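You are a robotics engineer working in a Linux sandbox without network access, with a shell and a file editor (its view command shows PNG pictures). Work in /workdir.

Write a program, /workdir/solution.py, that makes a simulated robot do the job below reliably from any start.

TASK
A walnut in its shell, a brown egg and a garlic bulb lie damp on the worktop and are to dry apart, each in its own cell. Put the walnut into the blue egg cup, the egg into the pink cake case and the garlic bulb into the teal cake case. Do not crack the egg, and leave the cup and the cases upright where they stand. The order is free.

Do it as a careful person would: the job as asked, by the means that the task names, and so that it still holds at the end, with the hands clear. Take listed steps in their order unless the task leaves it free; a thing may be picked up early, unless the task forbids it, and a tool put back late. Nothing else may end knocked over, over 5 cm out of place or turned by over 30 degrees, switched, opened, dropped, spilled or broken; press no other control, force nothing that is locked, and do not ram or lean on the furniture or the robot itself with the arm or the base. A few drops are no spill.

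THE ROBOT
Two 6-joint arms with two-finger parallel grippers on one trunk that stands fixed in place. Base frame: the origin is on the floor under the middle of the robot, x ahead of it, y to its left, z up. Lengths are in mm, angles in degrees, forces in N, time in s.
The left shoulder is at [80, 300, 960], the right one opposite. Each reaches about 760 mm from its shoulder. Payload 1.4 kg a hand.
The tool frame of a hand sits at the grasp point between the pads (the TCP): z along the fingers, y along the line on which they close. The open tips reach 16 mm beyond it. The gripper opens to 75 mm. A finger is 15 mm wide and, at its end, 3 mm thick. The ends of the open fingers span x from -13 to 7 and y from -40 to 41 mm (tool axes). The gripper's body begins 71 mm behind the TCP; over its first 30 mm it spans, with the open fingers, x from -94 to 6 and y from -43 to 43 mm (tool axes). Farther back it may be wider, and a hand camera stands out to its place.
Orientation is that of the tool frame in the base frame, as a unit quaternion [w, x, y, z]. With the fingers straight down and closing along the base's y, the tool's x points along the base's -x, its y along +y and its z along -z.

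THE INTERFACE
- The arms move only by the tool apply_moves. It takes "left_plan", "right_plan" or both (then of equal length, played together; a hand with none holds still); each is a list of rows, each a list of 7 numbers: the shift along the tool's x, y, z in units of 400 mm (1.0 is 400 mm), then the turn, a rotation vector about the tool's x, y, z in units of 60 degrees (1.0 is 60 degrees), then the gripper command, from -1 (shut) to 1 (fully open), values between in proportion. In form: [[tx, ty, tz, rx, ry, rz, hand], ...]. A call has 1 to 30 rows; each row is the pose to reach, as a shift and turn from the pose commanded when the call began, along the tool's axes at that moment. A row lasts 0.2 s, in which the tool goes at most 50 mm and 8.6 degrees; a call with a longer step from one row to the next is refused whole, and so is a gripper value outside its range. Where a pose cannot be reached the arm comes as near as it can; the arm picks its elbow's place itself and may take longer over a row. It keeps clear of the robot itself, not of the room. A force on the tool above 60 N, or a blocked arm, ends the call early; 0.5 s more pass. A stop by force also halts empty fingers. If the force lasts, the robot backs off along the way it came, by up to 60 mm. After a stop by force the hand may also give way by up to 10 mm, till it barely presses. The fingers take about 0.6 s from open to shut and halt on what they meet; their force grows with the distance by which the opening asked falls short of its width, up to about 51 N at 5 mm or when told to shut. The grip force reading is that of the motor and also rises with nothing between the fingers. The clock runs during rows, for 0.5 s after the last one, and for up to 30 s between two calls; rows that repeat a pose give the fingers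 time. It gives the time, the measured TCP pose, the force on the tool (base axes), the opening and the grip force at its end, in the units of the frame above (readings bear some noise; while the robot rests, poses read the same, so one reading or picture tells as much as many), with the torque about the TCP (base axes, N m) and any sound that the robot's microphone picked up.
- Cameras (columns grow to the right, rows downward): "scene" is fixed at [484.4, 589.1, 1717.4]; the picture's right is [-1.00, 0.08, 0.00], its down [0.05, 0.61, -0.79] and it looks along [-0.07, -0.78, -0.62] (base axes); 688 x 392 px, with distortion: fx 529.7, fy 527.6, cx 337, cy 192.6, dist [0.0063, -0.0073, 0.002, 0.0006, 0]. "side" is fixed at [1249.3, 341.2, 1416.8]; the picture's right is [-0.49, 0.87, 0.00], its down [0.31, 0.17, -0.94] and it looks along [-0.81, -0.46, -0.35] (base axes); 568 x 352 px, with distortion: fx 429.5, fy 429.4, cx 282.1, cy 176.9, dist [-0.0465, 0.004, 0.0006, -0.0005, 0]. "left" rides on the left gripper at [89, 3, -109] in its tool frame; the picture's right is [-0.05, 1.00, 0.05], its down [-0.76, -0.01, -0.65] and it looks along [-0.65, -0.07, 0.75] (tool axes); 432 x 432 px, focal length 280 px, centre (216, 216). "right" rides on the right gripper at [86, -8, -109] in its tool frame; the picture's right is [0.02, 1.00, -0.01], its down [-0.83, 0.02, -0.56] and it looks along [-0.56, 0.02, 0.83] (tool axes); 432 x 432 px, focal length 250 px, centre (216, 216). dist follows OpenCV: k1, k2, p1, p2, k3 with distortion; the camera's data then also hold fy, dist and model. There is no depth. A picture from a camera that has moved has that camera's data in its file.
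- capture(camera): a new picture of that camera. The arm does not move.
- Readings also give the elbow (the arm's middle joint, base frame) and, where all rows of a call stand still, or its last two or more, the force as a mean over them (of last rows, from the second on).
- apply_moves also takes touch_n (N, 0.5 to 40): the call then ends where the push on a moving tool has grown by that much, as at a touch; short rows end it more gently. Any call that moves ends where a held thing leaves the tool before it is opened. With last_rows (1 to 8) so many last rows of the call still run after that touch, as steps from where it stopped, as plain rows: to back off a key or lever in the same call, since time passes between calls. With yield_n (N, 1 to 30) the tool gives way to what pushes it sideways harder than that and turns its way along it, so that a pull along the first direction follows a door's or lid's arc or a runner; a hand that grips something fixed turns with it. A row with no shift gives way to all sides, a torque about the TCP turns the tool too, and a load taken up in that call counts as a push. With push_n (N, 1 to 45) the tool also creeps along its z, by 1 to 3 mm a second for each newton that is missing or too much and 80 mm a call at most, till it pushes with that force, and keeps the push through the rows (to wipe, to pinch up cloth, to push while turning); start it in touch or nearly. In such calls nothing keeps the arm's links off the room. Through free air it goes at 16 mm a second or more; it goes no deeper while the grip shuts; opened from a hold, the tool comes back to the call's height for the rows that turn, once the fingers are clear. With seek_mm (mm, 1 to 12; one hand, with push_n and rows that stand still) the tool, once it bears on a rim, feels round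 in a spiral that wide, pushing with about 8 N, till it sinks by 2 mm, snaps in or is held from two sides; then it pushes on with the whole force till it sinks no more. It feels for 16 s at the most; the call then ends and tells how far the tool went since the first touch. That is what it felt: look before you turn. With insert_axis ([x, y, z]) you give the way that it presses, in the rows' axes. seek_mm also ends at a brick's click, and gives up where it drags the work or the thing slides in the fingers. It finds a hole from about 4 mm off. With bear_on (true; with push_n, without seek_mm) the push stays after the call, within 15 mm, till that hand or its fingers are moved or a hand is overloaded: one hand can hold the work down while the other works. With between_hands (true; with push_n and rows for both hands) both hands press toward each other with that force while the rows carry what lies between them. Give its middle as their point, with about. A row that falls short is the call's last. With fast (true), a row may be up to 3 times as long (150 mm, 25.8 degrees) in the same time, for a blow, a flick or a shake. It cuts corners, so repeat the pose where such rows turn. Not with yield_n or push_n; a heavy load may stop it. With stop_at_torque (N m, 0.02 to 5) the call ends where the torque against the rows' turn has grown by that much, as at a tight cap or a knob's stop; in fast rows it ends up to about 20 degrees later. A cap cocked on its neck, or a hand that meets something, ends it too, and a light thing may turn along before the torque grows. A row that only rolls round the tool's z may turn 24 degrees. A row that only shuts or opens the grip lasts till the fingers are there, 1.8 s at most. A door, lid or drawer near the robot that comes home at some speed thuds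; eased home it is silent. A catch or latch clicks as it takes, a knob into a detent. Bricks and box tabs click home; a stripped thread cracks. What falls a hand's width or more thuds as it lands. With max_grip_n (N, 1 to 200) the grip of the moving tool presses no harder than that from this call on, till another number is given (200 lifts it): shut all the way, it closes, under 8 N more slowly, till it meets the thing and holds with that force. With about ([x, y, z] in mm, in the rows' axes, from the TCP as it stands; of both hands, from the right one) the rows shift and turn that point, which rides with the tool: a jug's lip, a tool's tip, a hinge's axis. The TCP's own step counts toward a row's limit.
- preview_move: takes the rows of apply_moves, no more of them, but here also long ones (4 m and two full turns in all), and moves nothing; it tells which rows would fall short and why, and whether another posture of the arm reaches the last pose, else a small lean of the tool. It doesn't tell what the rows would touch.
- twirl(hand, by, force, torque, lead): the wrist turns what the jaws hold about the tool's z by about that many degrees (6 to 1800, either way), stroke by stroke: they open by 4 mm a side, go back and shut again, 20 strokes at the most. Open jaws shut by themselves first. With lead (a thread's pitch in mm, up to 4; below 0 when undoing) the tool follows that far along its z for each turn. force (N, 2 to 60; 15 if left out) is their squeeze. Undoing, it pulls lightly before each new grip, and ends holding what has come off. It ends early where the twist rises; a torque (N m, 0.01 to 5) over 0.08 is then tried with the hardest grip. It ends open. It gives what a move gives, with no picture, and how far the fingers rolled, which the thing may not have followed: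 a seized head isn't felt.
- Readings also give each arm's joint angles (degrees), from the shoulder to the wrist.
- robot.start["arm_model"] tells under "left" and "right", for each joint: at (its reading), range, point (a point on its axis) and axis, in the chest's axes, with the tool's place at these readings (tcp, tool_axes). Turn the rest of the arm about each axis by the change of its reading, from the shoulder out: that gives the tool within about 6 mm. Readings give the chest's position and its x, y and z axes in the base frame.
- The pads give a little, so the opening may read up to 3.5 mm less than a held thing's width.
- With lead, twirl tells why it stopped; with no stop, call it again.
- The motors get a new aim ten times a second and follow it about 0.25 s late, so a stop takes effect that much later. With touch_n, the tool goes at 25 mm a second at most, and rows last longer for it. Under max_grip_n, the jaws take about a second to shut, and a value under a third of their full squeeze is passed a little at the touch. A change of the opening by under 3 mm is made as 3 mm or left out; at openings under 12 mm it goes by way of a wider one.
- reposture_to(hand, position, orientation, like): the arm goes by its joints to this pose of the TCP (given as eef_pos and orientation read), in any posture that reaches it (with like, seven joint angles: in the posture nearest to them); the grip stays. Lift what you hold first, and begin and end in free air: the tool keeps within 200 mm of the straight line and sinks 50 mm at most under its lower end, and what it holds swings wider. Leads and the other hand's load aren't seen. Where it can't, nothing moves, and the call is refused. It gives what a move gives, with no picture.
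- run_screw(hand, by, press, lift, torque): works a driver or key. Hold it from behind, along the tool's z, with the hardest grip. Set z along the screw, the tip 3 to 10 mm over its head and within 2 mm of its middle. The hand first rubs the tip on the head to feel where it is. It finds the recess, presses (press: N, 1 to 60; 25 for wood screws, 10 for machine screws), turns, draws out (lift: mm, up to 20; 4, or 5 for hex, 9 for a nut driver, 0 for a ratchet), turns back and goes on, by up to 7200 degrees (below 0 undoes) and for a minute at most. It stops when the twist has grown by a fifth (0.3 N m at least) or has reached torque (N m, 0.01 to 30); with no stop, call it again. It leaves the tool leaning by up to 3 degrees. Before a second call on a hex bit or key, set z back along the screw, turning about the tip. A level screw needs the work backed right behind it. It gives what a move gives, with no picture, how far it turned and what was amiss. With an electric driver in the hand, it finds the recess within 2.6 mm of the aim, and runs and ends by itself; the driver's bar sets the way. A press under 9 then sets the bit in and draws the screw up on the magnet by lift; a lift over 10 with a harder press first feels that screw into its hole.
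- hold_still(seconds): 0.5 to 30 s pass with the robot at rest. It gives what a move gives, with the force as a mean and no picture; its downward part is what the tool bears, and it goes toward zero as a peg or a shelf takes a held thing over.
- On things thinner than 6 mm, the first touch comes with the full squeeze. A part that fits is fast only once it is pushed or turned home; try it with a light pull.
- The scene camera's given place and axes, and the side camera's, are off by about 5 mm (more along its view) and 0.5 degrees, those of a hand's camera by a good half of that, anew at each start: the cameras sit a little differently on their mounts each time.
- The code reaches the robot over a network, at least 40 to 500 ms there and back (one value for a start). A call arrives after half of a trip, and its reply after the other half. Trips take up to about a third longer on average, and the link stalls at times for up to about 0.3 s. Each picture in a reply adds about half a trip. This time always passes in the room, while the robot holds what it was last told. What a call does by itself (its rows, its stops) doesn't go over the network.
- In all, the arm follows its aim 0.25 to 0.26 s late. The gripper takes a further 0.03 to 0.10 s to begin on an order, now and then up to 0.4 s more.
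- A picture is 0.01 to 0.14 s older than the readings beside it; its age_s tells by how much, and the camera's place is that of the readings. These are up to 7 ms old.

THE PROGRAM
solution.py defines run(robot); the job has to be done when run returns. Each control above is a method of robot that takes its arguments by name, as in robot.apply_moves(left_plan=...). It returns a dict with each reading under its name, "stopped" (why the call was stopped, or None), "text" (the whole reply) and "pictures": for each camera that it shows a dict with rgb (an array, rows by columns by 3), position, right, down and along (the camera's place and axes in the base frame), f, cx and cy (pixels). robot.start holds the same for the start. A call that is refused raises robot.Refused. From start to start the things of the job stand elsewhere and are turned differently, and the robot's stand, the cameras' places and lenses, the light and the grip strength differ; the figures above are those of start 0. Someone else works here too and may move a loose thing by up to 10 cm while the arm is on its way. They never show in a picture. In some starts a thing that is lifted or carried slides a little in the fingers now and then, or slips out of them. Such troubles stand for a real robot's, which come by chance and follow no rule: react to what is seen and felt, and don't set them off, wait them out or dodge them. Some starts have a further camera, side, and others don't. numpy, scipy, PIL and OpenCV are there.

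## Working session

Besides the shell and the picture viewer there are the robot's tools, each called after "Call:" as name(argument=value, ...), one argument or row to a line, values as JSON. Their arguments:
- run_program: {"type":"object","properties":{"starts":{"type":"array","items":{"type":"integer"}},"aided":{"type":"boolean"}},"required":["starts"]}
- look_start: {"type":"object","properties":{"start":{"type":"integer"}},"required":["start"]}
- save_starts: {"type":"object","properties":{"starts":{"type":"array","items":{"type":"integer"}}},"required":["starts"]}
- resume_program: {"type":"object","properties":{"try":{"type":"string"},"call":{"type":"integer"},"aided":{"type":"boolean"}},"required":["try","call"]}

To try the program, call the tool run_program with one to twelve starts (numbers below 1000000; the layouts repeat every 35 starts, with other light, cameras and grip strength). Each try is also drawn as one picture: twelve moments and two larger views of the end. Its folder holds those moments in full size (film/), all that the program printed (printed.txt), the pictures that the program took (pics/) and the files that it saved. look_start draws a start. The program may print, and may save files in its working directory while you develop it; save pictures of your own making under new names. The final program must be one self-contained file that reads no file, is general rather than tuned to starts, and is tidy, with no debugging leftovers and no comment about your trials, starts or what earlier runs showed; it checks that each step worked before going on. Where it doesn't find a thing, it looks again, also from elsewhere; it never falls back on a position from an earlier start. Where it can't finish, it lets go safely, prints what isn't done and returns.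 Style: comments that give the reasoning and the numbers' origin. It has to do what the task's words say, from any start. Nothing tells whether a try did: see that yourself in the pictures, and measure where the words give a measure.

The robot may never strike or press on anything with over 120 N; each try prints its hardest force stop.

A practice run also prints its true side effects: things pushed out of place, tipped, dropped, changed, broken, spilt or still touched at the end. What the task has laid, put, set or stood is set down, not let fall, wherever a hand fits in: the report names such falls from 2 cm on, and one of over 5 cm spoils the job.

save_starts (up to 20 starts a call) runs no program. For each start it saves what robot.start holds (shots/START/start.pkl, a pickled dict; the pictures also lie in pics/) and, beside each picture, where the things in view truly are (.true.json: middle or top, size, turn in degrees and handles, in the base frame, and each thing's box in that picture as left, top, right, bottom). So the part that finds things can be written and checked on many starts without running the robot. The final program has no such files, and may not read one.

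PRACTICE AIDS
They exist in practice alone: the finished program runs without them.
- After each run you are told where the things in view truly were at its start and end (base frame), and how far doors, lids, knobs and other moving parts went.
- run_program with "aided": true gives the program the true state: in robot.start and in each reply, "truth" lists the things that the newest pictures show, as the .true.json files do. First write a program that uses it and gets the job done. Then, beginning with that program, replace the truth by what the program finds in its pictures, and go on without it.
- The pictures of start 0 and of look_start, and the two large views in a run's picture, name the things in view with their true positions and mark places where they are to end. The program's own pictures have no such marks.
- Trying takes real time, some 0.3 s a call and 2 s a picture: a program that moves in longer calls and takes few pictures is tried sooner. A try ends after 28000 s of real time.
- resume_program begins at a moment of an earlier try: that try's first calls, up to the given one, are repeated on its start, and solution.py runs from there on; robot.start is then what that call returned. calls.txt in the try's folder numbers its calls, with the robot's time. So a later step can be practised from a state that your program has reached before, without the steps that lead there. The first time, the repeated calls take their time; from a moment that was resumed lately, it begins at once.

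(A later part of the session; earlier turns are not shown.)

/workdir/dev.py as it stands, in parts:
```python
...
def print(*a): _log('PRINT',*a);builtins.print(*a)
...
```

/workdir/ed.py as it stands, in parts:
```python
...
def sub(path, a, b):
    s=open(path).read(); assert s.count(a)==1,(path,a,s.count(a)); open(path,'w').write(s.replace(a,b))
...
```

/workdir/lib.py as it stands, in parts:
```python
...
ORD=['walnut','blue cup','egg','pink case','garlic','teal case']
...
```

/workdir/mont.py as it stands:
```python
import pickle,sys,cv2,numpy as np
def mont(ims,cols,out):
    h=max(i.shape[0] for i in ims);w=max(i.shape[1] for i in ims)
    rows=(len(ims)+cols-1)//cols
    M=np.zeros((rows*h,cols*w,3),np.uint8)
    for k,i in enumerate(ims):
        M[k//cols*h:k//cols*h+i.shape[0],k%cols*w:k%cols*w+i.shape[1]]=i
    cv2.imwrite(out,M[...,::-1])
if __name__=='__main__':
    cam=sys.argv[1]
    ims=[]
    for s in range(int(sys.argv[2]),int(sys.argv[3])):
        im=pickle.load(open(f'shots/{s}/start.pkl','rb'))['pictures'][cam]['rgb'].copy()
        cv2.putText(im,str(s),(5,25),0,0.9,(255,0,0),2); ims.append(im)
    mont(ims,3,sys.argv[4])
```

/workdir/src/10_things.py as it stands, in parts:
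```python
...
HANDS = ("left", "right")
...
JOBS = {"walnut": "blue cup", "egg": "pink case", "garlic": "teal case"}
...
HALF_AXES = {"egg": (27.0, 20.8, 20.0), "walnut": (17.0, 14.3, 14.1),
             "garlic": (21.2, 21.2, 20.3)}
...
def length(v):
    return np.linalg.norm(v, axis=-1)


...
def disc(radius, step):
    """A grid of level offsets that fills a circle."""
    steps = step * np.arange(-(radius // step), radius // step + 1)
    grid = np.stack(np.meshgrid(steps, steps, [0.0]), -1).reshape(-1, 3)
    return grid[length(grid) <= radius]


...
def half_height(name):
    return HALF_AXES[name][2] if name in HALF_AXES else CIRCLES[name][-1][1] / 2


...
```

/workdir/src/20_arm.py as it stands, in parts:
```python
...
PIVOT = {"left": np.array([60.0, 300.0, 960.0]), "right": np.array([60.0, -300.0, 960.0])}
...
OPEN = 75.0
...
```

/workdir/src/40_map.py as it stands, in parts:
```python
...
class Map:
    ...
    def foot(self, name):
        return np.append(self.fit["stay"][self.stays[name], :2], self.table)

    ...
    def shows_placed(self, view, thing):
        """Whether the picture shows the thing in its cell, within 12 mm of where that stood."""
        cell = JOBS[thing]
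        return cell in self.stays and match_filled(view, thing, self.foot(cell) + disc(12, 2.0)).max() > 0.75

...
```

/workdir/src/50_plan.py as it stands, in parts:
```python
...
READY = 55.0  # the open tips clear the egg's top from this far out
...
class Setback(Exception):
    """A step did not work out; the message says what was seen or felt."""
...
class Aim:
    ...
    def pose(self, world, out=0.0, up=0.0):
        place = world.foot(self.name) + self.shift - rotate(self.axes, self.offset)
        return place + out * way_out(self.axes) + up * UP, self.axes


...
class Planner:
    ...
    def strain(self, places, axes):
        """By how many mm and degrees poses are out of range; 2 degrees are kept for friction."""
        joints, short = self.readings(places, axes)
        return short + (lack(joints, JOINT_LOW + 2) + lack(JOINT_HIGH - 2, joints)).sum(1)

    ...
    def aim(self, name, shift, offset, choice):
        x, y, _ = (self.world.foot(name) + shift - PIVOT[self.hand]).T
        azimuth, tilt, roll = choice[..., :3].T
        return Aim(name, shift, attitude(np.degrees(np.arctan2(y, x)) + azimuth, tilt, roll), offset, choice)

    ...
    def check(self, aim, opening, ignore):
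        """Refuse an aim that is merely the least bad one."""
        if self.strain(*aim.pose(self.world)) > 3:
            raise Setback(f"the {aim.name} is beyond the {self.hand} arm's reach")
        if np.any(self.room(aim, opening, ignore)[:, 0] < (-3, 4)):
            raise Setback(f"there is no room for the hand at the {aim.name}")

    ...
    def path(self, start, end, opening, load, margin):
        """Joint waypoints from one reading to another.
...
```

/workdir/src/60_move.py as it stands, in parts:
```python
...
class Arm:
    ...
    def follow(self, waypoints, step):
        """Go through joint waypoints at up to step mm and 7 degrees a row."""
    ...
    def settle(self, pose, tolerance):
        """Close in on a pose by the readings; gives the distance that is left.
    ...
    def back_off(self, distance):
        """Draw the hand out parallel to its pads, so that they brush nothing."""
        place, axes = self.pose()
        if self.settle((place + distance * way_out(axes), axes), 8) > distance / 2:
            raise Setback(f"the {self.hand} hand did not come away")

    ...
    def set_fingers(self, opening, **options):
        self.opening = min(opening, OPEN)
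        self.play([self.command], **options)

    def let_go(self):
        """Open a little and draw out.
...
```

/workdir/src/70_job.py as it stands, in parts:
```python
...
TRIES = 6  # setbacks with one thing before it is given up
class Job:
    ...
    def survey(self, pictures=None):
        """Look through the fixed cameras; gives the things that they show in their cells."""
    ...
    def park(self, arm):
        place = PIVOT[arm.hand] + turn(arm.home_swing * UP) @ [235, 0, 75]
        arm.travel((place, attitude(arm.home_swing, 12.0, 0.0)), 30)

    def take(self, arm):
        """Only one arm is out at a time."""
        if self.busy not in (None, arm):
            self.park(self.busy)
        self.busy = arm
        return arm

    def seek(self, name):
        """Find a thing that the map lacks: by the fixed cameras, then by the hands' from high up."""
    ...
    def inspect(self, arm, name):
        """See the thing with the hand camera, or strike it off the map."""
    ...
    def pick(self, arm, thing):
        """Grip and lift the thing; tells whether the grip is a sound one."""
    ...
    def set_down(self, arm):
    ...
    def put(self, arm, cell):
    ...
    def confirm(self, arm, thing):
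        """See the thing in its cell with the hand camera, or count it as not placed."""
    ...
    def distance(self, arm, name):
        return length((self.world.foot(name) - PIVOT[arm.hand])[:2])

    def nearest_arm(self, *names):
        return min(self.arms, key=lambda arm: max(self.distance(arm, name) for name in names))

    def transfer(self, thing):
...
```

```bash
cd /workdir && cat src/60_move.py src/70_job.py; cat dev.py; cat build.sh lg.sh t_plan.py ed.py
```

```text
# -------------------------------------------------------------------- moving

class Arm:
    """Moves one arm, works its gripper and looks through its camera."""

    def __init__(self, robot, world, hand):
        self.robot, self.world, self.hand = robot, world, hand
        self.plan = Planner(world, hand)
        self.note(robot.start)
        self.command, self.home_swing = self.joints, self.joints[0]
        self.opening, self.load = OPEN, None
        view = View(hand, robot.start["pictures"][hand])
        (place,), (axes,) = forward(hand, self.joints)
        self.given_mount = world.mounts[hand] = (view.origin - place) @ axes, axes.T @ view.axes
        self.mount_errors = []

    def note(self, reply):
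        axes = Rotation.from_quat(np.roll(reply[self.hand + "_orientation"], -1)).as_matrix()
        self.joints = inverse(self.hand, np.array(reply[self.hand + "_eef_pos"]), axes)[0][0]
        self.width, self.elbow = reply[self.hand + "_gripper_width"], reply[self.hand + "_elbow"]

    def pose(self):
        """Where the tool truly is, as far as the map can tell."""
        (place,), (axes,) = forward(self.hand, self.joints + self.world.error(self.hand, self.joints))
        return place, axes

    def play(self, path, **options):
        """Command these joint angles, one set to a row."""
        for first in range(0, len(path), 30):
            part = np.clip(path[first:first + 30], JOINT_LOW, JOINT_HIGH)
            places, axes = forward(self.hand, np.vstack([self.command, part]))
            rows = np.c_[(places[1:] - places[0]) @ axes[0] / 400, turn_of(axes[0].T @ axes[1:]) / 60,
                         np.full(len(part), 2 * self.opening / OPEN - 1)]
            try:
                reply = self.robot.apply_moves(**{self.hand + "_plan": rows.tolist()}, **options)
            except self.robot.Refused as refusal:
                raise Setback(f"a move was refused: {refusal}") from refusal
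            self.note(reply)
            self.command = self.joints if reply["stopped"] else part[-1]
            if reply["stopped"]:
                raise Setback(f"the {self.hand} arm stopped: {reply['stopped']}")

    def follow(self, waypoints, step):
        """Go through joint waypoints at up to step mm and 7 degrees a row."""
        corners = np.vstack([self.command, waypoints])
        fine = np.vstack([corners[:1], *(np.linspace(a, b, 21)[1:] for a, b in zip(corners, corners[1:]))])
        places, axes = forward(self.hand, fine)
        turns = turn_of(axes[1:] @ axes[:-1].transpose(0, 2, 1))
        clock = np.r_[0, np.cumsum(np.maximum(length(np.diff(places, axis=0)) / step, length(turns) / 7))]
        ticks = np.linspace(0, clock[-1], int(clock[-1]) + 2)[1:]
        self.play(np.transpose([np.interp(ticks, clock, angles) for angles in fine.T]))

    def travel(self, pose, margin=14.0, stay_low=False):
        """Go to a pose clear of what stands in the way; with stay_low, only up to the last climb."""
        end = self.plan.readings(*pose)[0][0]
        path = self.plan.path(self.joints, end, max(self.width, self.opening), self.load, margin)
        if stay_low:
            heights = forward(self.hand, path)[0][:, 2]
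            path = path[:np.flatnonzero(heights < heights.min() + 5)[-1] + 1]
        # The shoulder makes up for its own friction, the elbow's and the arm's
        # sag, which together would cost up to 10 mm of height.
        path[:, 1] += np.tanh(np.diff(path, axis=0, prepend=[self.joints])[:, 1:3] / 0.1) @ [0.68, 0.25] - 0.16
        self.follow(path, 22 if self.load else 35)

    def settle(self, pose, tolerance):
        """Close in on a pose by the readings; gives the distance that is left.

        Friction leaves the tool up to 10 mm to either side of a command, so
        each step covers only 70 % of the way. A tool that stays 20 mm above
        its command has met something, and bears on it with some 6 N.
        """
        end = np.clip(self.plan.readings(*pose)[0][0], JOINT_LOW, JOINT_HIGH)
        for count in range(8):
            places = forward(self.hand, [self.joints, self.command, end])[0] - PIVOT[self.hand]
            (read, told, goal), reach, step = places, length(places[:, :2]), end - self.joints
            upright = max(abs(step[1:4].sum()), *np.abs(step[4:])) < 2.5
            if upright and length(goal - read) < tolerance or count > 1 and read[2] - told[2] > 20:
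                break
            # Each joint that moves adds its scatter, so mere height is left to the shoulder.
            if upright and abs(reach[2] - reach[0]) < 0.7 * tolerance:
                step[1:4] = np.degrees((read[2] - goal[2]) / reach[0]), 0, 0
            self.follow([self.command + 0.7 * step], 14)
        return length(self.pose()[0] - pose[0])

    def back_off(self, distance):
        """Draw the hand out parallel to its pads, so that they brush nothing."""
        place, axes = self.pose()
        if self.settle((place + distance * way_out(axes), axes), 8) > distance / 2:
            raise Setback(f"the {self.hand} hand did not come away")

    def mask(self, view):
        """Mark this arm, as links 45 mm in radius, in a fixed camera's picture."""
        place, axes = self.pose()
        lens = place + axes @ self.given_mount[0]
        chain = np.array([PIVOT[self.hand], self.elbow, place + axes @ WRIST, place - 30 * axes[:, 2], lens])
        for link in zip(chain, chain[1:]):
            view.hide(np.array(link)[:, None] + 45 * np.vstack([np.eye(3), -np.eye(3)]))

    def set_fingers(self, opening, **options):
        self.opening = min(opening, OPEN)
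        self.play([self.command], **options)

    def let_go(self):
        """Open a little and draw out.

        Fingers that bear on a cell's wall would carry it off, so they close
        again by 3 mm first; if they were held up, they open anew higher up.
        """
        opening = self.width + LET_GO
        self.load = self.world.held = None
        for _ in range(3):
            self.set_fingers(opening)
            free = self.width > opening - 1.5
            self.set_fingers(self.width - 3.2)
            if free:
                break
            place, axes = self.pose()
            self.settle((place + 6 * UP, axes), 2)
        self.back_off(50)

    def look(self):
        """Take a picture into the map; gives the names of the things that it shows."""
        world = self.world
        view = View(self.hand, self.robot.capture(camera=self.hand)["pictures"][self.hand])
        lens, lens_axes = self.given_mount
        axes = view.axes @ lens_axes.T
        place = view.origin - axes @ lens
        self.joints = inverse(self.hand, place, axes)[0][0]
        error = mount_error(view, place, axes, self.width) if self.width > OPEN - 1 else None
        if error is not None:
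            self.mount_errors.append(error)
            world.mounts[self.hand] = lens + np.median(self.mount_errors, axis=0), lens_axes
        view.origin = place + axes @ world.mounts[self.hand][0]
        view.hide(place + np.array([(x, y, -64) for x in (-94, 9) for y in (-70, 70)]) @ axes.T)
        view.hide(place + np.array([(9, y, z) for z in (-64, -110) for y in (-70, 70)]) @ axes.T)
        if self.load:
            self.find_load(view)
        for side in (-1, 1):
            sections = place + finger_corners(side, self.width) @ axes.T
            for k in range(len(sections) - 1):
                view.hide(sections[k:k + 2])
        self.view = view
        # Things farther than 380 mm are seen too flat to be of use.
        names = [name for name in world.sought() if name not in world.stays
                 or length(world.middle(name) - view.origin) < 380]
        return world.take_in(view, self.joints, names)

    def find_load(self, view):
        """Refit where the held thing sits between the pads, and mask it in the picture."""
        load, (lens, lens_axes) = self.load, self.world.mounts[self.hand]
        # Seen as if the hand still stood as at the grip, the thing lies level.
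        view.origin, view.axes = load.axes @ lens, load.axes @ lens_axes
        middle, score = search_across(view, load.name, load.axes @ load.offset, 16)
        normals = outline(view, load.name, middle, load.oval) @ view.axes.T if score > 0.3 else []
        if len(normals) >= 5:
            reach = self.world.scale(load.name) * extent(load.name, normals, load.oval)
            misses = normals @ (load.axes @ load.offset - view.origin) + reach
            slopes = normals @ load.axes * [1, 0, 1]
            # The outline tells the distance only weakly, and that of lumpy garlic hardly at all.
            damping = (2.0 if load.name == "garlic" else 0.15) * np.eye(3)
            load.offset = load.offset - np.linalg.solve(slopes.T @ slopes + damping, slopes.T @ misses)
        middle = load.axes @ load.offset
        view.hide(middle + 1.1 * view.rim(load.name, middle, 16, load.oval))
        (view.origin,), (view.axes,) = self.world.camera_poses(self.hand, self.joints[None])


# ------------------------------------------------------------------- the job

TRIES = 6  # setbacks with one thing before it is given up


class Job:
    def __init__(self, robot):
        self.robot, self.world = robot, Map()
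        self.arms = [Arm(robot, self.world, hand) for hand in HANDS]
        self.fixed = [camera for camera in CAMERAS if camera in robot.start["pictures"] and camera not in HANDS]
        self.busy, self.fetched = None, set()

    def survey(self, pictures=None):
        """Look through the fixed cameras; gives the things that they show in their cells."""
        world, placed = self.world, set()
        for camera in self.fixed:
            view = View(camera, (pictures or self.robot.capture(camera=camera)["pictures"])[camera])
            for arm in self.arms:
                arm.mask(view)
            world.take_in(view, np.r_[view.origin, turn_of(view.axes)], world.sought())
            placed |= {thing for thing in JOBS if world.shows_placed(view, thing)}
        return placed

    def rise(self, arm):
        """Straight up first: the hands start below the worktop's edge, or in the sink."""
        place, _ = arm.pose()
        place[2] = max(place[2], self.world.table + 110)
        axes = attitude(arm.home_swing, np.arange(0.0, 60.0, 2.0), 0.0)
        joints, _ = inverse(arm.hand, place, axes)
        arm.follow([joints[np.argmin(arm.plan.strain(place, axes))]], 35)

    def park(self, arm):
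        place = PIVOT[arm.hand] + turn(arm.home_swing * UP) @ [235, 0, 75]
        arm.travel((place, attitude(arm.home_swing, 12.0, 0.0)), 30)

    def take(self, arm):
        """Only one arm is out at a time."""
        if self.busy not in (None, arm):
            self.park(self.busy)
        self.busy = arm
        return arm

    def seek(self, name):
        """Find a thing that the map lacks: by the fixed cameras, then by the hands' from high up."""
        if name not in self.world.stays:
            self.take(None)
            self.survey()
        for arm, swing in [(arm, swing) for arm in self.arms[::-1] for swing in (0, 30, -30)]:
            if name in self.world.stays:
                return
            place = PIVOT[arm.hand] + turn(swing * UP) @ [340, 0, 120]
            self.take(arm).travel((place, attitude(swing, 15.0, 0.0)), 30)
            arm.look()
        if name not in self.world.stays:
            raise Setback(f"the {name} is nowhere to be seen")

    def inspect(self, arm, name):
        """See the thing with the hand camera, or strike it off the map."""
        world, arm.opening = self.world, OPEN
        for azimuth in (0, 25, -25):
            # Until this camera has seen something, the hand may be 35 mm lower than read.
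            margin = 30 if arm.hand in world.cameras else 55
            arm.travel(arm.plan.look(name, margin, azimuth).pose(world), margin - 10)
            if name in arm.look():
                return
            self.survey()
        world.refuted.append((name, world.middle(name)))
        del world.stays[name]
        raise Setback(f"the {name} was not where it was expected")

    def pick(self, arm, thing):
        """Grip and lift the thing; tells whether the grip is a sound one."""
        world = self.world
        self.inspect(arm, thing)
        aim, opening = arm.plan.grasp(thing)
        for _ in range(5):
            stay = world.stays[thing]
            arm.travel(aim.pose(world, READY))
            if thing not in arm.look():
                self.inspect(arm, thing)
            moved = world.stays[thing] != stay
            aim, opening = arm.plan.grasp(thing, None if moved else aim)
            if not moved and length(turn_of(aim.axes @ arm.pose()[1].T)) < 12:
                break
        arm.opening = opening
        arm.settle(aim.pose(world, READY - 10), 8)
        for out, up in (22, 0), (3, 3):
            before = world.middle(thing)
            arm.settle(aim.pose(world, out, up), 4)
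            arm.look()
            if length(world.middle(thing) - before) > 9:
                raise Setback(f"the {thing} moved as the hand came down")
        if arm.settle(aim.pose(world), 1.5) > 12:
            raise Setback(f"the hand did not get down to the {thing}")
        arm.set_fingers(0, max_grip_n=GRIP_FORCE)
        width = world.width(thing, aim.axes[:, 1])
        if not 0.7 * width < arm.width < width + 8:
            raise Setback(f"the fingers shut to {arm.width:.0f} mm on the {thing}, not to {width:.0f}")
        place, axes = arm.pose()
        arm.load = Load(thing, (world.middle(thing) - place) @ axes * [1, 0, 1], axes, world.oval(thing))
        # A stretched arm can only rise if it also draws in.
        lift = LIFT * UP - 4 * arm.plan.outward(thing)
        del world.stays[thing]
        world.held = thing
        arm.settle((place + lift, axes), 5)
        arm.look()
        return (slope(axes) < 20 and length(arm.load.offset - GRIP_POINT[thing]) < 5
                and arm.width < 2 * world.scale(thing) * HALF_AXES[thing][1] + 4)

    def set_down(self, arm):
        load, (place, axes) = arm.load, arm.pose()
        aim = arm.plan.rest(load, place + axes @ load.offset, arm.width)
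        arm.travel(aim.pose(self.world, up=LIFT - 2))
        arm.settle(aim.pose(self.world), 2)
        place, axes = arm.pose()
        self.world.begin_stay(load.name, place + axes @ load.offset)
        arm.let_go()

    def put(self, arm, cell):
        world, thing = self.world, arm.load.name
        aim = arm.plan.release(arm.load, cell, arm.width)
        for stay_low in (True, False, False, False):
            arm.travel(aim.pose(world, 4, 8), stay_low=stay_low)
            arm.look()
            aim = arm.plan.release(arm.load, cell, arm.width, aim)
            if length((aim.pose(world)[0] - arm.pose()[0])[:2]) < 15:
                break
        arm.settle(aim.pose(world, up=7), 3.5)
        if arm.settle(aim.pose(world), 1.5) > 8:
            raise Setback(f"the {thing} did not get down into the {cell}")
        world.placed.add(thing)
        arm.let_go()
        self.confirm(arm, thing)

    def confirm(self, arm, thing):
        """See the thing in its cell with the hand camera, or count it as not placed."""
        world = self.world
        for azimuth in (None, 0, 30):
            if azimuth is not None:
                arm.travel(arm.plan.look(JOBS[thing], 30, azimuth).pose(world))
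            arm.look()
            arm.opening = OPEN
            if world.shows_placed(arm.view, thing):
                return
        world.placed.remove(thing)
        raise Setback(f"the {thing} is not seen in the {JOBS[thing]}")

    def distance(self, arm, name):
        return length((self.world.foot(name) - PIVOT[arm.hand])[:2])

    def nearest_arm(self, *names):
        return min(self.arms, key=lambda arm: max(self.distance(arm, name) for name in names))

    def transfer(self, thing):
        cell = JOBS[thing]
        if not self.world.held:
            self.seek(cell)
            self.seek(thing)
            arm = self.take(self.nearest_arm(thing, cell))
            self.inspect(arm, cell)
            if not self.pick(arm, thing) and thing not in self.fetched:
                # A poor grip only serves to fetch the thing to where a sound one can be had.
                self.fetched.add(thing)
                return self.set_down(arm)
        self.put(self.busy, cell)

    def recover(self):
        arm = self.busy
        if arm is None:
            return
        if arm.load:
            arm.set_fingers(0)
            if arm.width < HALF_AXES[arm.load.name][1]:
                arm.load = self.world.held = None
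        elif arm.opening == 0:
            arm.set_fingers(arm.width + 12)
        if not arm.load:
            if arm.pose()[0][2] < self.world.table + 80:
                arm.back_off(READY)
            arm.opening = OPEN
            self.take(None)
            self.world.placed |= self.survey()

    def work(self):
        world = self.world
        self.survey(self.robot.start["pictures"])
        for arm in self.arms:
            self.rise(arm)
            self.park(arm)
        self.survey()
        setbacks = dict.fromkeys(JOBS, 0)

        def urgency(thing):
            reach = self.distance(self.nearest_arm(thing), thing) if thing in world.stays else np.inf
            # Far things go first: the wrist then lies too low to clear a filled cell.
            return thing != world.held, setbacks[thing], reach < 670, reach

        while True:
            left = [thing for thing in JOBS if thing not in world.placed and setbacks[thing] < TRIES]
            try:
                if left:
                    thing = min(left, key=urgency)
                    self.transfer(thing)
                    continue
                self.take(None)
                for thing in world.placed - self.survey():
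                    self.confirm(self.take(self.nearest_arm(JOBS[thing])), thing)
                self.take(None)
                break
            except Setback as setback:
                print(setback)
                setbacks[thing] += 1
                self.recover()
        for thing in set(JOBS) - world.placed:
            print(f"Not done: the {thing} is not in the {JOBS[thing]}.")


def run(robot):
    Job(robot).work()


# ---- dev instrumentation
import builtins,pickle,time,traceback,sys
np.set_printoptions(precision=1,suppress=True,linewidth=220)
_f=open('out.txt','w');_S={'t':0,'n':0,'truth':None,'log':[]}
_ORD=['walnut','blue cup','egg','pink case','garlic','teal case']
def _log(*a): builtins.print(f"{_S['t']:.0f}",*a,file=_f,flush=True)
def print(*a): _log('PRINT',*a);builtins.print(*a)
def _wrap(cls,name,after):
    f=getattr(cls,name)
    def g(self,*a,**k):
        t=time.process_time();r=f(self,*a,**k);after(self,r,a,time.process_time()-t);return r
    setattr(cls,name,g)
def _pl(kind):
    def after(s,r,a,t):
        w=OPEN if kind=='look' else r[1] if kind=='grasp' else a[2]+LET_GO
        if kind=='grasp': r=r[0]
        p=r.pose(s.world);P=(p[0][None],p[1][None])
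        _log('PLAN',kind,r.name,s.hand,'r',round(length((s.world.foot(r.name)+r.shift-PIVOT[s.hand])[:2])),r.choice,'slope',round(slope(r.axes)),'w',round(w,1),'strain',s.strain(*P),'gaps',np.ravel(s.gaps(*P,w,ignore=r.name if kind=='grasp' else None)),'q',s.readings(*P)[0][0],f'{t:.1f}s')
    return after
for _k in('look','grasp','release','rest'): _wrap(Planner,_k,_pl(_k))
def _pa(s,r,a,t):
    if a[3]:
        P,A=forward(s.hand,r+s.world.error(s.hand,r));_log('  carry',np.rint((P+A@a[3].offset)[::2,2]-s.world.table-half_height(a[3].name)).astype(int),f'{t:.1f}s')
_wrap(Planner,'path',_pa)
_wrap(Arm,'travel',lambda s,r,a,t:_log('  travel err',s.pose()[0]-a[0][0],_tr()) if s.load else 0)
_wrap(Arm,'settle',lambda s,r,a,t:_log('  settle err',s.pose()[0]-a[0][0],'Fz',_S['r'][s.hand+'_ft_force'][2],_tr()))
_wrap(Arm,'set_fingers',lambda s,r,a,t:_log('  fingers',a,s.width,_S['r'][s.hand+'_gripper_force'],'tcp',s.pose()[0]-s.world.table*UP,_tr()))
def _tr():
    o=[]
    for t in (_S['truth'] or [])[:6]:
        k=(t['name'],t.get('centre'))
        if k not in _S['t0'] and k[0] in('walnut','egg cup','egg','garlic','silicone cake case'):
            _S['t0'].append(k);o.append(f"{k[0][-4:]}@{k[1][0]:.0f},{k[1][1]:.0f},{k[1][2]-_S['z']:.0f}/{t.get('tilt')}")
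    return ' '.join(o)
_o=outline
def outline(view,name,middle,oval):
    N=_o(view,name,middle,oval);c=unit((middle-view.origin)@view.axes)
    for n in N:
        t=unit(c-n*(n@c));w=np.cross(n,t)*.008
        view.__dict__.setdefault('marks',[]).append(view.project(view.origin+100*np.array([t-w,t+w])@view.axes.T))
    return N
def _took(m,seen,a,t):
    v=a[0];im=np.clip(v.rgb,0,255).astype(np.uint8).copy();_S['n']+=1
    cs,_=cv2.findContours(v.hidden,cv2.RETR_LIST,cv2.CHAIN_APPROX_SIMPLE);cv2.drawContours(im,cs,-1,(0,160,255),1)
    for k in getattr(v,'marks',[]): cv2.line(im,*[tuple(np.rint(x*16).astype(int)) for x in k],(255,0,0),1,cv2.LINE_AA,4)
    cv2.putText(im,f"{_S['n']} t{_S['t']:.0f}",(4,22),0,.7,(255,0,0),2);cv2.imwrite(f"v{_S['n']:03d}.jpg",im[...,::-1])
    new=[NAMES[i] for i in m.kinds[_S.get('k',0):]];_S['k']=len(m.kinds)
    _log('VIEW',_S['n'],v.camera,''.join(n[0] if n in seen else '.' for n in _ORD),'table',round(m.table,1),m.fit['error'][-1] if len(m.shots) else '',{n:m.foot(n)[:2] for n in new if n in m.stays} or '',_tr())
_wrap(Map,'take_in',_took)
def _sp(m,r,a,t):
    if JOBS[a[1]] in m.stays:
        s=match_filled(a[0],a[1],m.foot(JOBS[a[1]])+disc(12,2.)).max()
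        if s>.3 or a[1] in m.placed: _log('  FILLED',a[0].camera,a[1],a[1] in m.placed,round(s,2))
_wrap(Map,'shows_placed',_sp)
_lg=Arm.let_go
def _let(s):
    T=_S['truth'];L=s.load;c=JOBS[L.name]
    if T and L.name in s.world.placed:
        p,A=s.pose();f=s.world.foot(c);near=lambda k,x:min((np.array(t['centre']) for t in T if t['name'] in k),key=lambda v:length(v-x),default=x*0)
        o=s.plan.outward(c);B=np.array([o,np.cross(UP,o),UP]);d=near((L.name,),p)-near(('egg cup','silicone cake case'),f)*[1,1,0]-_S['z']*UP
        _log('REL',L.name,'true',B@d,'est-true',B@(p+A@L.offset-f-d),'first-true',B@(p+A@L.first-f-d))
    _lg(s)
Arm.let_go=_let
_li=Load.__init__
def _li2(s,*a): _li(s,*a);s.first=s.offset.copy()
Load.__init__=_li2
_wrap(Arm,'find_load',lambda s,r,a,t:_log('  load',s.load.offset,s.width))
class _R:
    def __init__(s,r): s.r=r;s.start=r.start;s.Refused=r.Refused;_S['z']=r.start['truth'][0]['foot_top_z'][0] if 'truth' in r.start else 0;_S['t0']=[(t['name'],t.get('centre')) for t in r.start.get('truth',[])]
    def __getattr__(s,k):
        def f(**kw):
            r=getattr(s.r,k)(**kw)
            if 'time' in r: _S['t']=r['time'];_S['r']=r
            _S['truth']=r.get('truth');_S['log'].append((k,kw,{a:b for a,b in r.items() if a!='truth'}))
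            for l in r['text'].split('\n'):
                if any(w in l for w in('reach','sound','hear','stop','thud')): _log('  !!',l[:200])
            return r
        return f
_run=run
def run(robot):
    try: _run(_R(robot))
    except Exception: print(traceback.format_exc()[-600:])
    _log('END');pickle.dump((robot.start,_S['log']),open('log.pkl','wb'))
#!/bin/bash
cd /workdir; cat src/*.py > solution.py; [ "$1" = dev ] && cat dev.py >> solution.py; python -m py_compile solution.py; wc -l solution.py
#!/bin/bash
# lg.sh RUN t0 t1
awk -v a=$2 -v b=$3 '$1+0>=a && $1+0<=b' runs/$1/out.txt | grep -v "  path" | sed 's/ q \[.*//; s/table [0-9.]* \[[^]]*\]//; s/array//g; s/  */ /g' | cut -c1-170
from lib import *
class Fake: pass
def setup(s):
    d=pickle.load(open(f'shots/{s}/start.pkl','rb'));T=json.load(open(f'shots/{s}/pics/000_scene.true.json'))['things'][:6]
    r=Fake();r.start=d;j=Job(r);m=j.world;m.fit['table'][0,0]=T[0]['foot_top_z'][0]-TABLE_GUESS
    for n,t in zip(ORD,T):
        m.begin_stay(n,t['centre']);y=np.radians(2*t['yaw']);m.fit['stay'][-1,2:]=np.cos(y),np.sin(y)
    return j,m
def I(v): return ','.join(str(int(round(x))) for x in v)
Planner.check=lambda *a:0
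if __name__=='__main__':
  for s in map(int,sys.argv[1:]):
    j,m=setup(s)
    for th in sorted(JOBS,key=lambda n:(lambda r:(r<670,r))(min(j.distance(a,n) for a in j.arms))):
        c=JOBS[th];a=min(j.arms,key=lambda a:max(j.distance(a,n) for n in(th,c)));t0=time.time()
        def info(g,w,ig):
            p=g.pose(m);P=(p[0][None],p[1][None]);return f"{length((m.foot(g.name)+g.shift-PIVOT[a.hand])[:2]):.0f} [{I(g.choice)}] sl{slope(g.axes):.0f} st{a.plan.strain(*P)[0]:.0f} gap {I(np.ravel(a.plan.gaps(*P,w,ignore=ig)))}"
        def carry(p0,p1):
            r=a.plan.path(a.plan.readings(*p0)[0][0],a.plan.readings(*p1)[0][0],w,L,14);P,A=forward(a.hand,r);h=(P+A@L.offset)[:,2]-m.table-half_height(th)
            return f"high {length(np.diff(P[:,:2],axis=0))[h[1:]>20].sum():.0f}mm max {h.max():.0f}"
        g,op=a.plan.grasp(th);w=m.width(th,g.axes[:,1]);o=info(g,op,th);L=Load(th,g.offset,g.axes,m.oval(th));p0=g.pose(m,5,8);mid=m.middle(th);del m.stays[th]
        poor=slope(g.axes)>20 or w>2*HALF_AXES[th][1]+5 or length(g.offset-GRIP_POINT[th])>5;x=''
        if poor:
            q=a.plan.rest(L,mid,w);x='REST '+info(q,w+7,None)+' '+carry(p0,q.pose(m,up=9));p0=q.pose(m,up=9)
        r=a.plan.release(L,c,w);y=carry(p0,r.pose(m,4,8))
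        if poor or th=='egg' and int(y.split()[1][:-2])>110 or slope(r.axes)>15 or len(sys.argv)<5: print(s,th[:3],a.hand[0],o,f'w{w:.0f}',x,'|',info(r,w+LET_GO,None),y,f'{time.time()-t0:.1f}')
        m.placed.add(th)
import os
os.chdir('/workdir')
def sub(path, a, b):
    s=open(path).read(); assert s.count(a)==1,(path,a,s.count(a)); open(path,'w').write(s.replace(a,b))
def between(path,a,b,new):
    s=open(path).read(); i=s.index(a); j=s.index(b,i); open(path,'w').write(s[:i]+new+s[j:])
```

```bash
cd /workdir && cat lib.py && python t_plan.py 0 1 3 16
```

```text
import glob,os,pickle,json,time,sys
exec(''.join(open(f).read() for f in sorted(glob.glob('/workdir/src/*.py'))))
from kin import quat
from mont import mont
np.set_printoptions(precision=1,suppress=True,linewidth=200)
ORD=['walnut','blue cup','egg','pink case','garlic','teal case']
def fixed(m,cam,pic):
    v=View(cam,pic);return m.take_in(v,np.r_[v.origin,turn_of(v.axes)],NAMES)
3 egg r 715 [-3,60,37,1,10,3,5] sl31 st0 gap 0,13 w41 REST 569 [-3,34,1,-175,40,0] sl1 st0 gap 15,45 high 68mm max 30 | 553 [-2,33,0,38,0] sl0 st0 gap 31,3 high 76mm max 45 0.3
16 egg r 679 [5,55,-1,-1,6,8,8] sl1 st0 gap 5,17 w52 REST 569 [-13,31,4,-95,-83,0] sl2 st0 gap 9,45 high 0mm max 13 | 508 [-1,34,0,42,0] sl0 st0 gap 31,3 high 75mm max 46 0.2
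16 wal r 778 [-15,75,65,7,11,3,4] sl61 st3 gap -4,-3 w29 REST 567 [3,32,3,-175,-168,0] sl2 st0 gap 13,45 high 0mm max 14 | 743 [6,72,-12,52,2] sl11 st0 gap 3,3 high 87mm max 61 0.2
16 gar r 526 [0,32,0,-1,6,11,11] sl0 st0 gap 9,99 w42  | 728 [2,68,-17,48,0] sl16 st0 gap 3,3 high 68mm max 45 0.2
```

```bash
cd /workdir && cat > t_dist.py <<'EOF'
from t_plan import *
for s in range(40):
    T=json.load(open(f'shots/{s}/pics/000_scene.true.json'))['things'][:6]
    o=[]
    for n,t in zip(ORD,T):
        d=[length((np.array(t['centre'])-PIVOT[h])[:2]) for h in HANDS]
        o.append(f"{t['name'][-4:]} {d[0]:.0f}/{d[1]:.0f}")
    if max(min(length((np.array(t['centre'])-PIVOT[h])[:2]) for h in HANDS) for t in T)>690: print(s,' '.join(o))
EOF
python t_dist.py
```

```text
3 lnut 715/641  cup 561/630 egg 774/715 case 687/553 rlic 775/510 case 861/712
4 lnut 673/768  cup 515/624 egg 665/611 case 617/522 rlic 753/550 case 840/698
9 lnut 434/564  cup 495/689 egg 699/654 case 522/469 rlic 745/490 case 843/701
10 lnut 588/599  cup 642/554 egg 877/738 case 696/524 rlic 778/465 case 1007/757
14 lnut 764/715  cup 513/521 egg 772/470 case 639/480 rlic 901/511 case 956/638
16 lnut 815/778  cup 734/746 egg 782/679 case 642/508 rlic 810/526 case 949/729
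20 lnut 704/716  cup 554/594 egg 799/619 case 833/531 rlic 813/434 case 974/710
23 lnut 631/651  cup 521/555 egg 805/736 case 613/505 rlic 812/427 case 951/708
25 lnut 652/614  cup 548/643 egg 679/566 case 579/500 rlic 833/498 case 916/718
26 lnut 631/1043  cup 473/902 egg 647/962 case 520/867 rlic 517/716 case 761/965
30 lnut 654/540  cup 627/467 egg 803/651 case 656/354 rlic 832/449 case 987/691
31 lnut 798/745  cup 458/559 egg 761/528 case 642/407 rlic 822/438 case 919/560
34 lnut 610/1207  cup 380/979 egg 692/1259 case 380/951 rlic 544/1059 case 514/1072
38 lnut 715/641  cup 561/630 egg 774/715 case 687/553 rlic 775/510 case 861/712
39 lnut 673/768  cup 515/624 egg 665/611 case 617/522 rlic 753/550 case 840/698
```

View /workdir/shots/16/pics/000_scene.png

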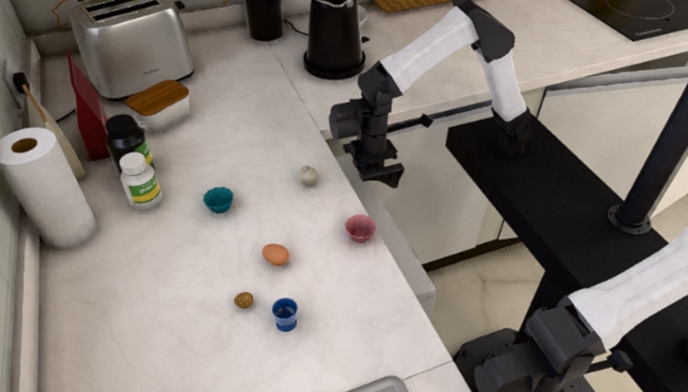

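```bash
cd /workdir && cat > /tmp/e1.py <<'EOF'
import sys; sys.path.insert(0,'/workdir')
from ed import *
J='src/70_job.py'
s=open(J).read()
i=s.index('    def transfer(self, thing):')
s=s[:i]+'''    def transfer(self, thing):
        cell = JOBS[thing]
        self.seek(cell)
        self.seek(thing)
        arm = self.take(self.nearest_arm(thing, cell))
        self.inspect(arm, cell)
        if self.pick(arm, thing) or thing in self.fetched:
            self.put(arm, cell)
        else:
            # A poor grip only serves to fetch the thing to where a sound one can be had.
            self.set_down(arm)
            self.fetched.add(thing)

    def recover(self):
        """After a setback: empty the hand, park the arm and look at everything anew."""
        world, arm, lost = self.world, self.busy, None
        if arm is None:
            return
        if arm.load:
            arm.set_fingers(0)
            if arm.width > HALF_AXES[arm.load.name][1]:
                self.set_down(arm)
            else:
                lost, arm.load, world.held = world.held, None, None
        if arm.opening == 0:
            arm.set_fingers(arm.width + 12)
        place, _ = arm.pose()
        if place[2] < world.table + 80:
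            arm.back_off(READY)
        arm.opening = OPEN
        if lost and length((place - world.foot(JOBS[lost]))[:2]) < 45:
            # It may have slipped straight into its cell.
            world.placed.add(lost)
            self.attempt(self.confirm, arm, lost)
        self.take(None)
        self.survey()

    def review(self):
        """See that all still lies in its cell: by the fixed cameras or else from close by."""
        self.take(None)
        for thing in sorted(self.world.placed - self.survey()):
            self.confirm(self.take(self.nearest_arm(JOBS[thing])), thing)
        self.take(None)

    def attempt(self, step, *arguments):
        """Tells whether the step worked, and prints what was amiss."""
        try:
            step(*arguments)
        except (Setback, self.robot.Refused, np.linalg.LinAlgError) as setback:
            print(f"Setback: {setback}.")
            return False
        return True

    def next_thing(self):
        """The nearest thing that is left; but far ones go first, as the wrist
        then lies too low to clear a filled cell."""
        def urgency(thing):
            reach = self.distance(self.nearest_arm(thing), thing) if thing in self.world.stays else FAR
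            return self.setbacks[thing], reach <= FAR, reach

        left = [thing for thing in JOBS if thing not in self.world.placed and self.setbacks[thing] < TRIES]
        return min(left, key=urgency, default=None)

    def fill_cells(self):
        while thing := self.next_thing():
            if not self.attempt(self.transfer, thing):
                self.setbacks[thing] += 1
                if not any(self.attempt(self.recover) for _ in range(3)):
                    if self.busy and self.busy.load:
                        self.busy.lay_down()
                    raise Setback("the arm does not come free")
        self.review()

    def work(self):
        self.attempt(self.survey, self.robot.start["pictures"])
        for arm in self.arms:
            self.attempt(self.rise, arm)
        self.attempt(self.survey)
        # Further rounds mend what the review finds amiss.
        if not any(self.attempt(self.fill_cells) for _ in range(3)):
            self.attempt(self.recover)
        for thing in JOBS:
            if thing not in self.world.placed:
                print(f"Not done: the {thing} is not in the {JOBS[thing]}.")


def run(robot):
    Job(robot).work()
'''
open(J,'w').write(s)
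sub(J,'TRIES = 6  # setbacks with one thing before it is given up\n','TRIES = 6  # setbacks with one thing before it is given up\nFAR = 670.0  # beyond this the hand has to roll, or its camera would meet the worktop\n')
sub(J,'self.busy, self.fetched = None, set()','self.busy, self.fetched, self.setbacks = None, set(), dict.fromkeys(JOBS, 0)')
sub(J,'placed |= {thing for thing in JOBS if world.shows_placed(view, thing)}','placed |= {thing for thing in world.placed if world.shows_placed(view, thing)}')
sub(J,'''        arm.follow([joints[np.argmin(arm.plan.strain(place, axes))]], 35)
''','''        arm.follow([joints[np.argmin(arm.plan.strain(place, axes))]], 35)
        self.park(arm)
''')
M='src/60_move.py'
sub(M,'''            try:
                reply = self.robot.apply_moves(**{self.hand + "_plan": rows.tolist()}, **options)
            except self.robot.Refused as refusal:
                raise Setback(f"a move was refused: {refusal}") from refusal
''','''            reply = self.robot.apply_moves(**{self.hand + "_plan": rows.tolist()}, **options)
''')
sub(M,'''    def look(self):
''','''    def lay_down(self):
        """The last resort: lower the load on the spot until it bears, and let go."""
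        place, axes = self.pose()
        place[2] = self.world.table + half_height(self.load.name) - axes[2] @ self.load.offset
        self.settle((place, axes), 2)
        self.let_go()

    def look(self):
''')
sub('src/40_map.py','within 12 mm of where that stood','within 20 mm of where that stood')
sub('src/40_map.py','disc(12, 2.0)).max() > 0.75','disc(20, 2.0)).max() > 0.75')
sub('src/50_plan.py','self.strain(*aim.pose(self.world)) > 3','self.strain(*aim.pose(self.world)) > 8')
sub('src/50_plan.py','< (-3, 4))','< (-6, 1))')
sub('dev.py','disc(12,2.)','disc(20,2.)')
EOF
python /tmp/e1.py && python --version && ./build.sh dev
```

```text
Python 3.13.15
1373 solution.py
```

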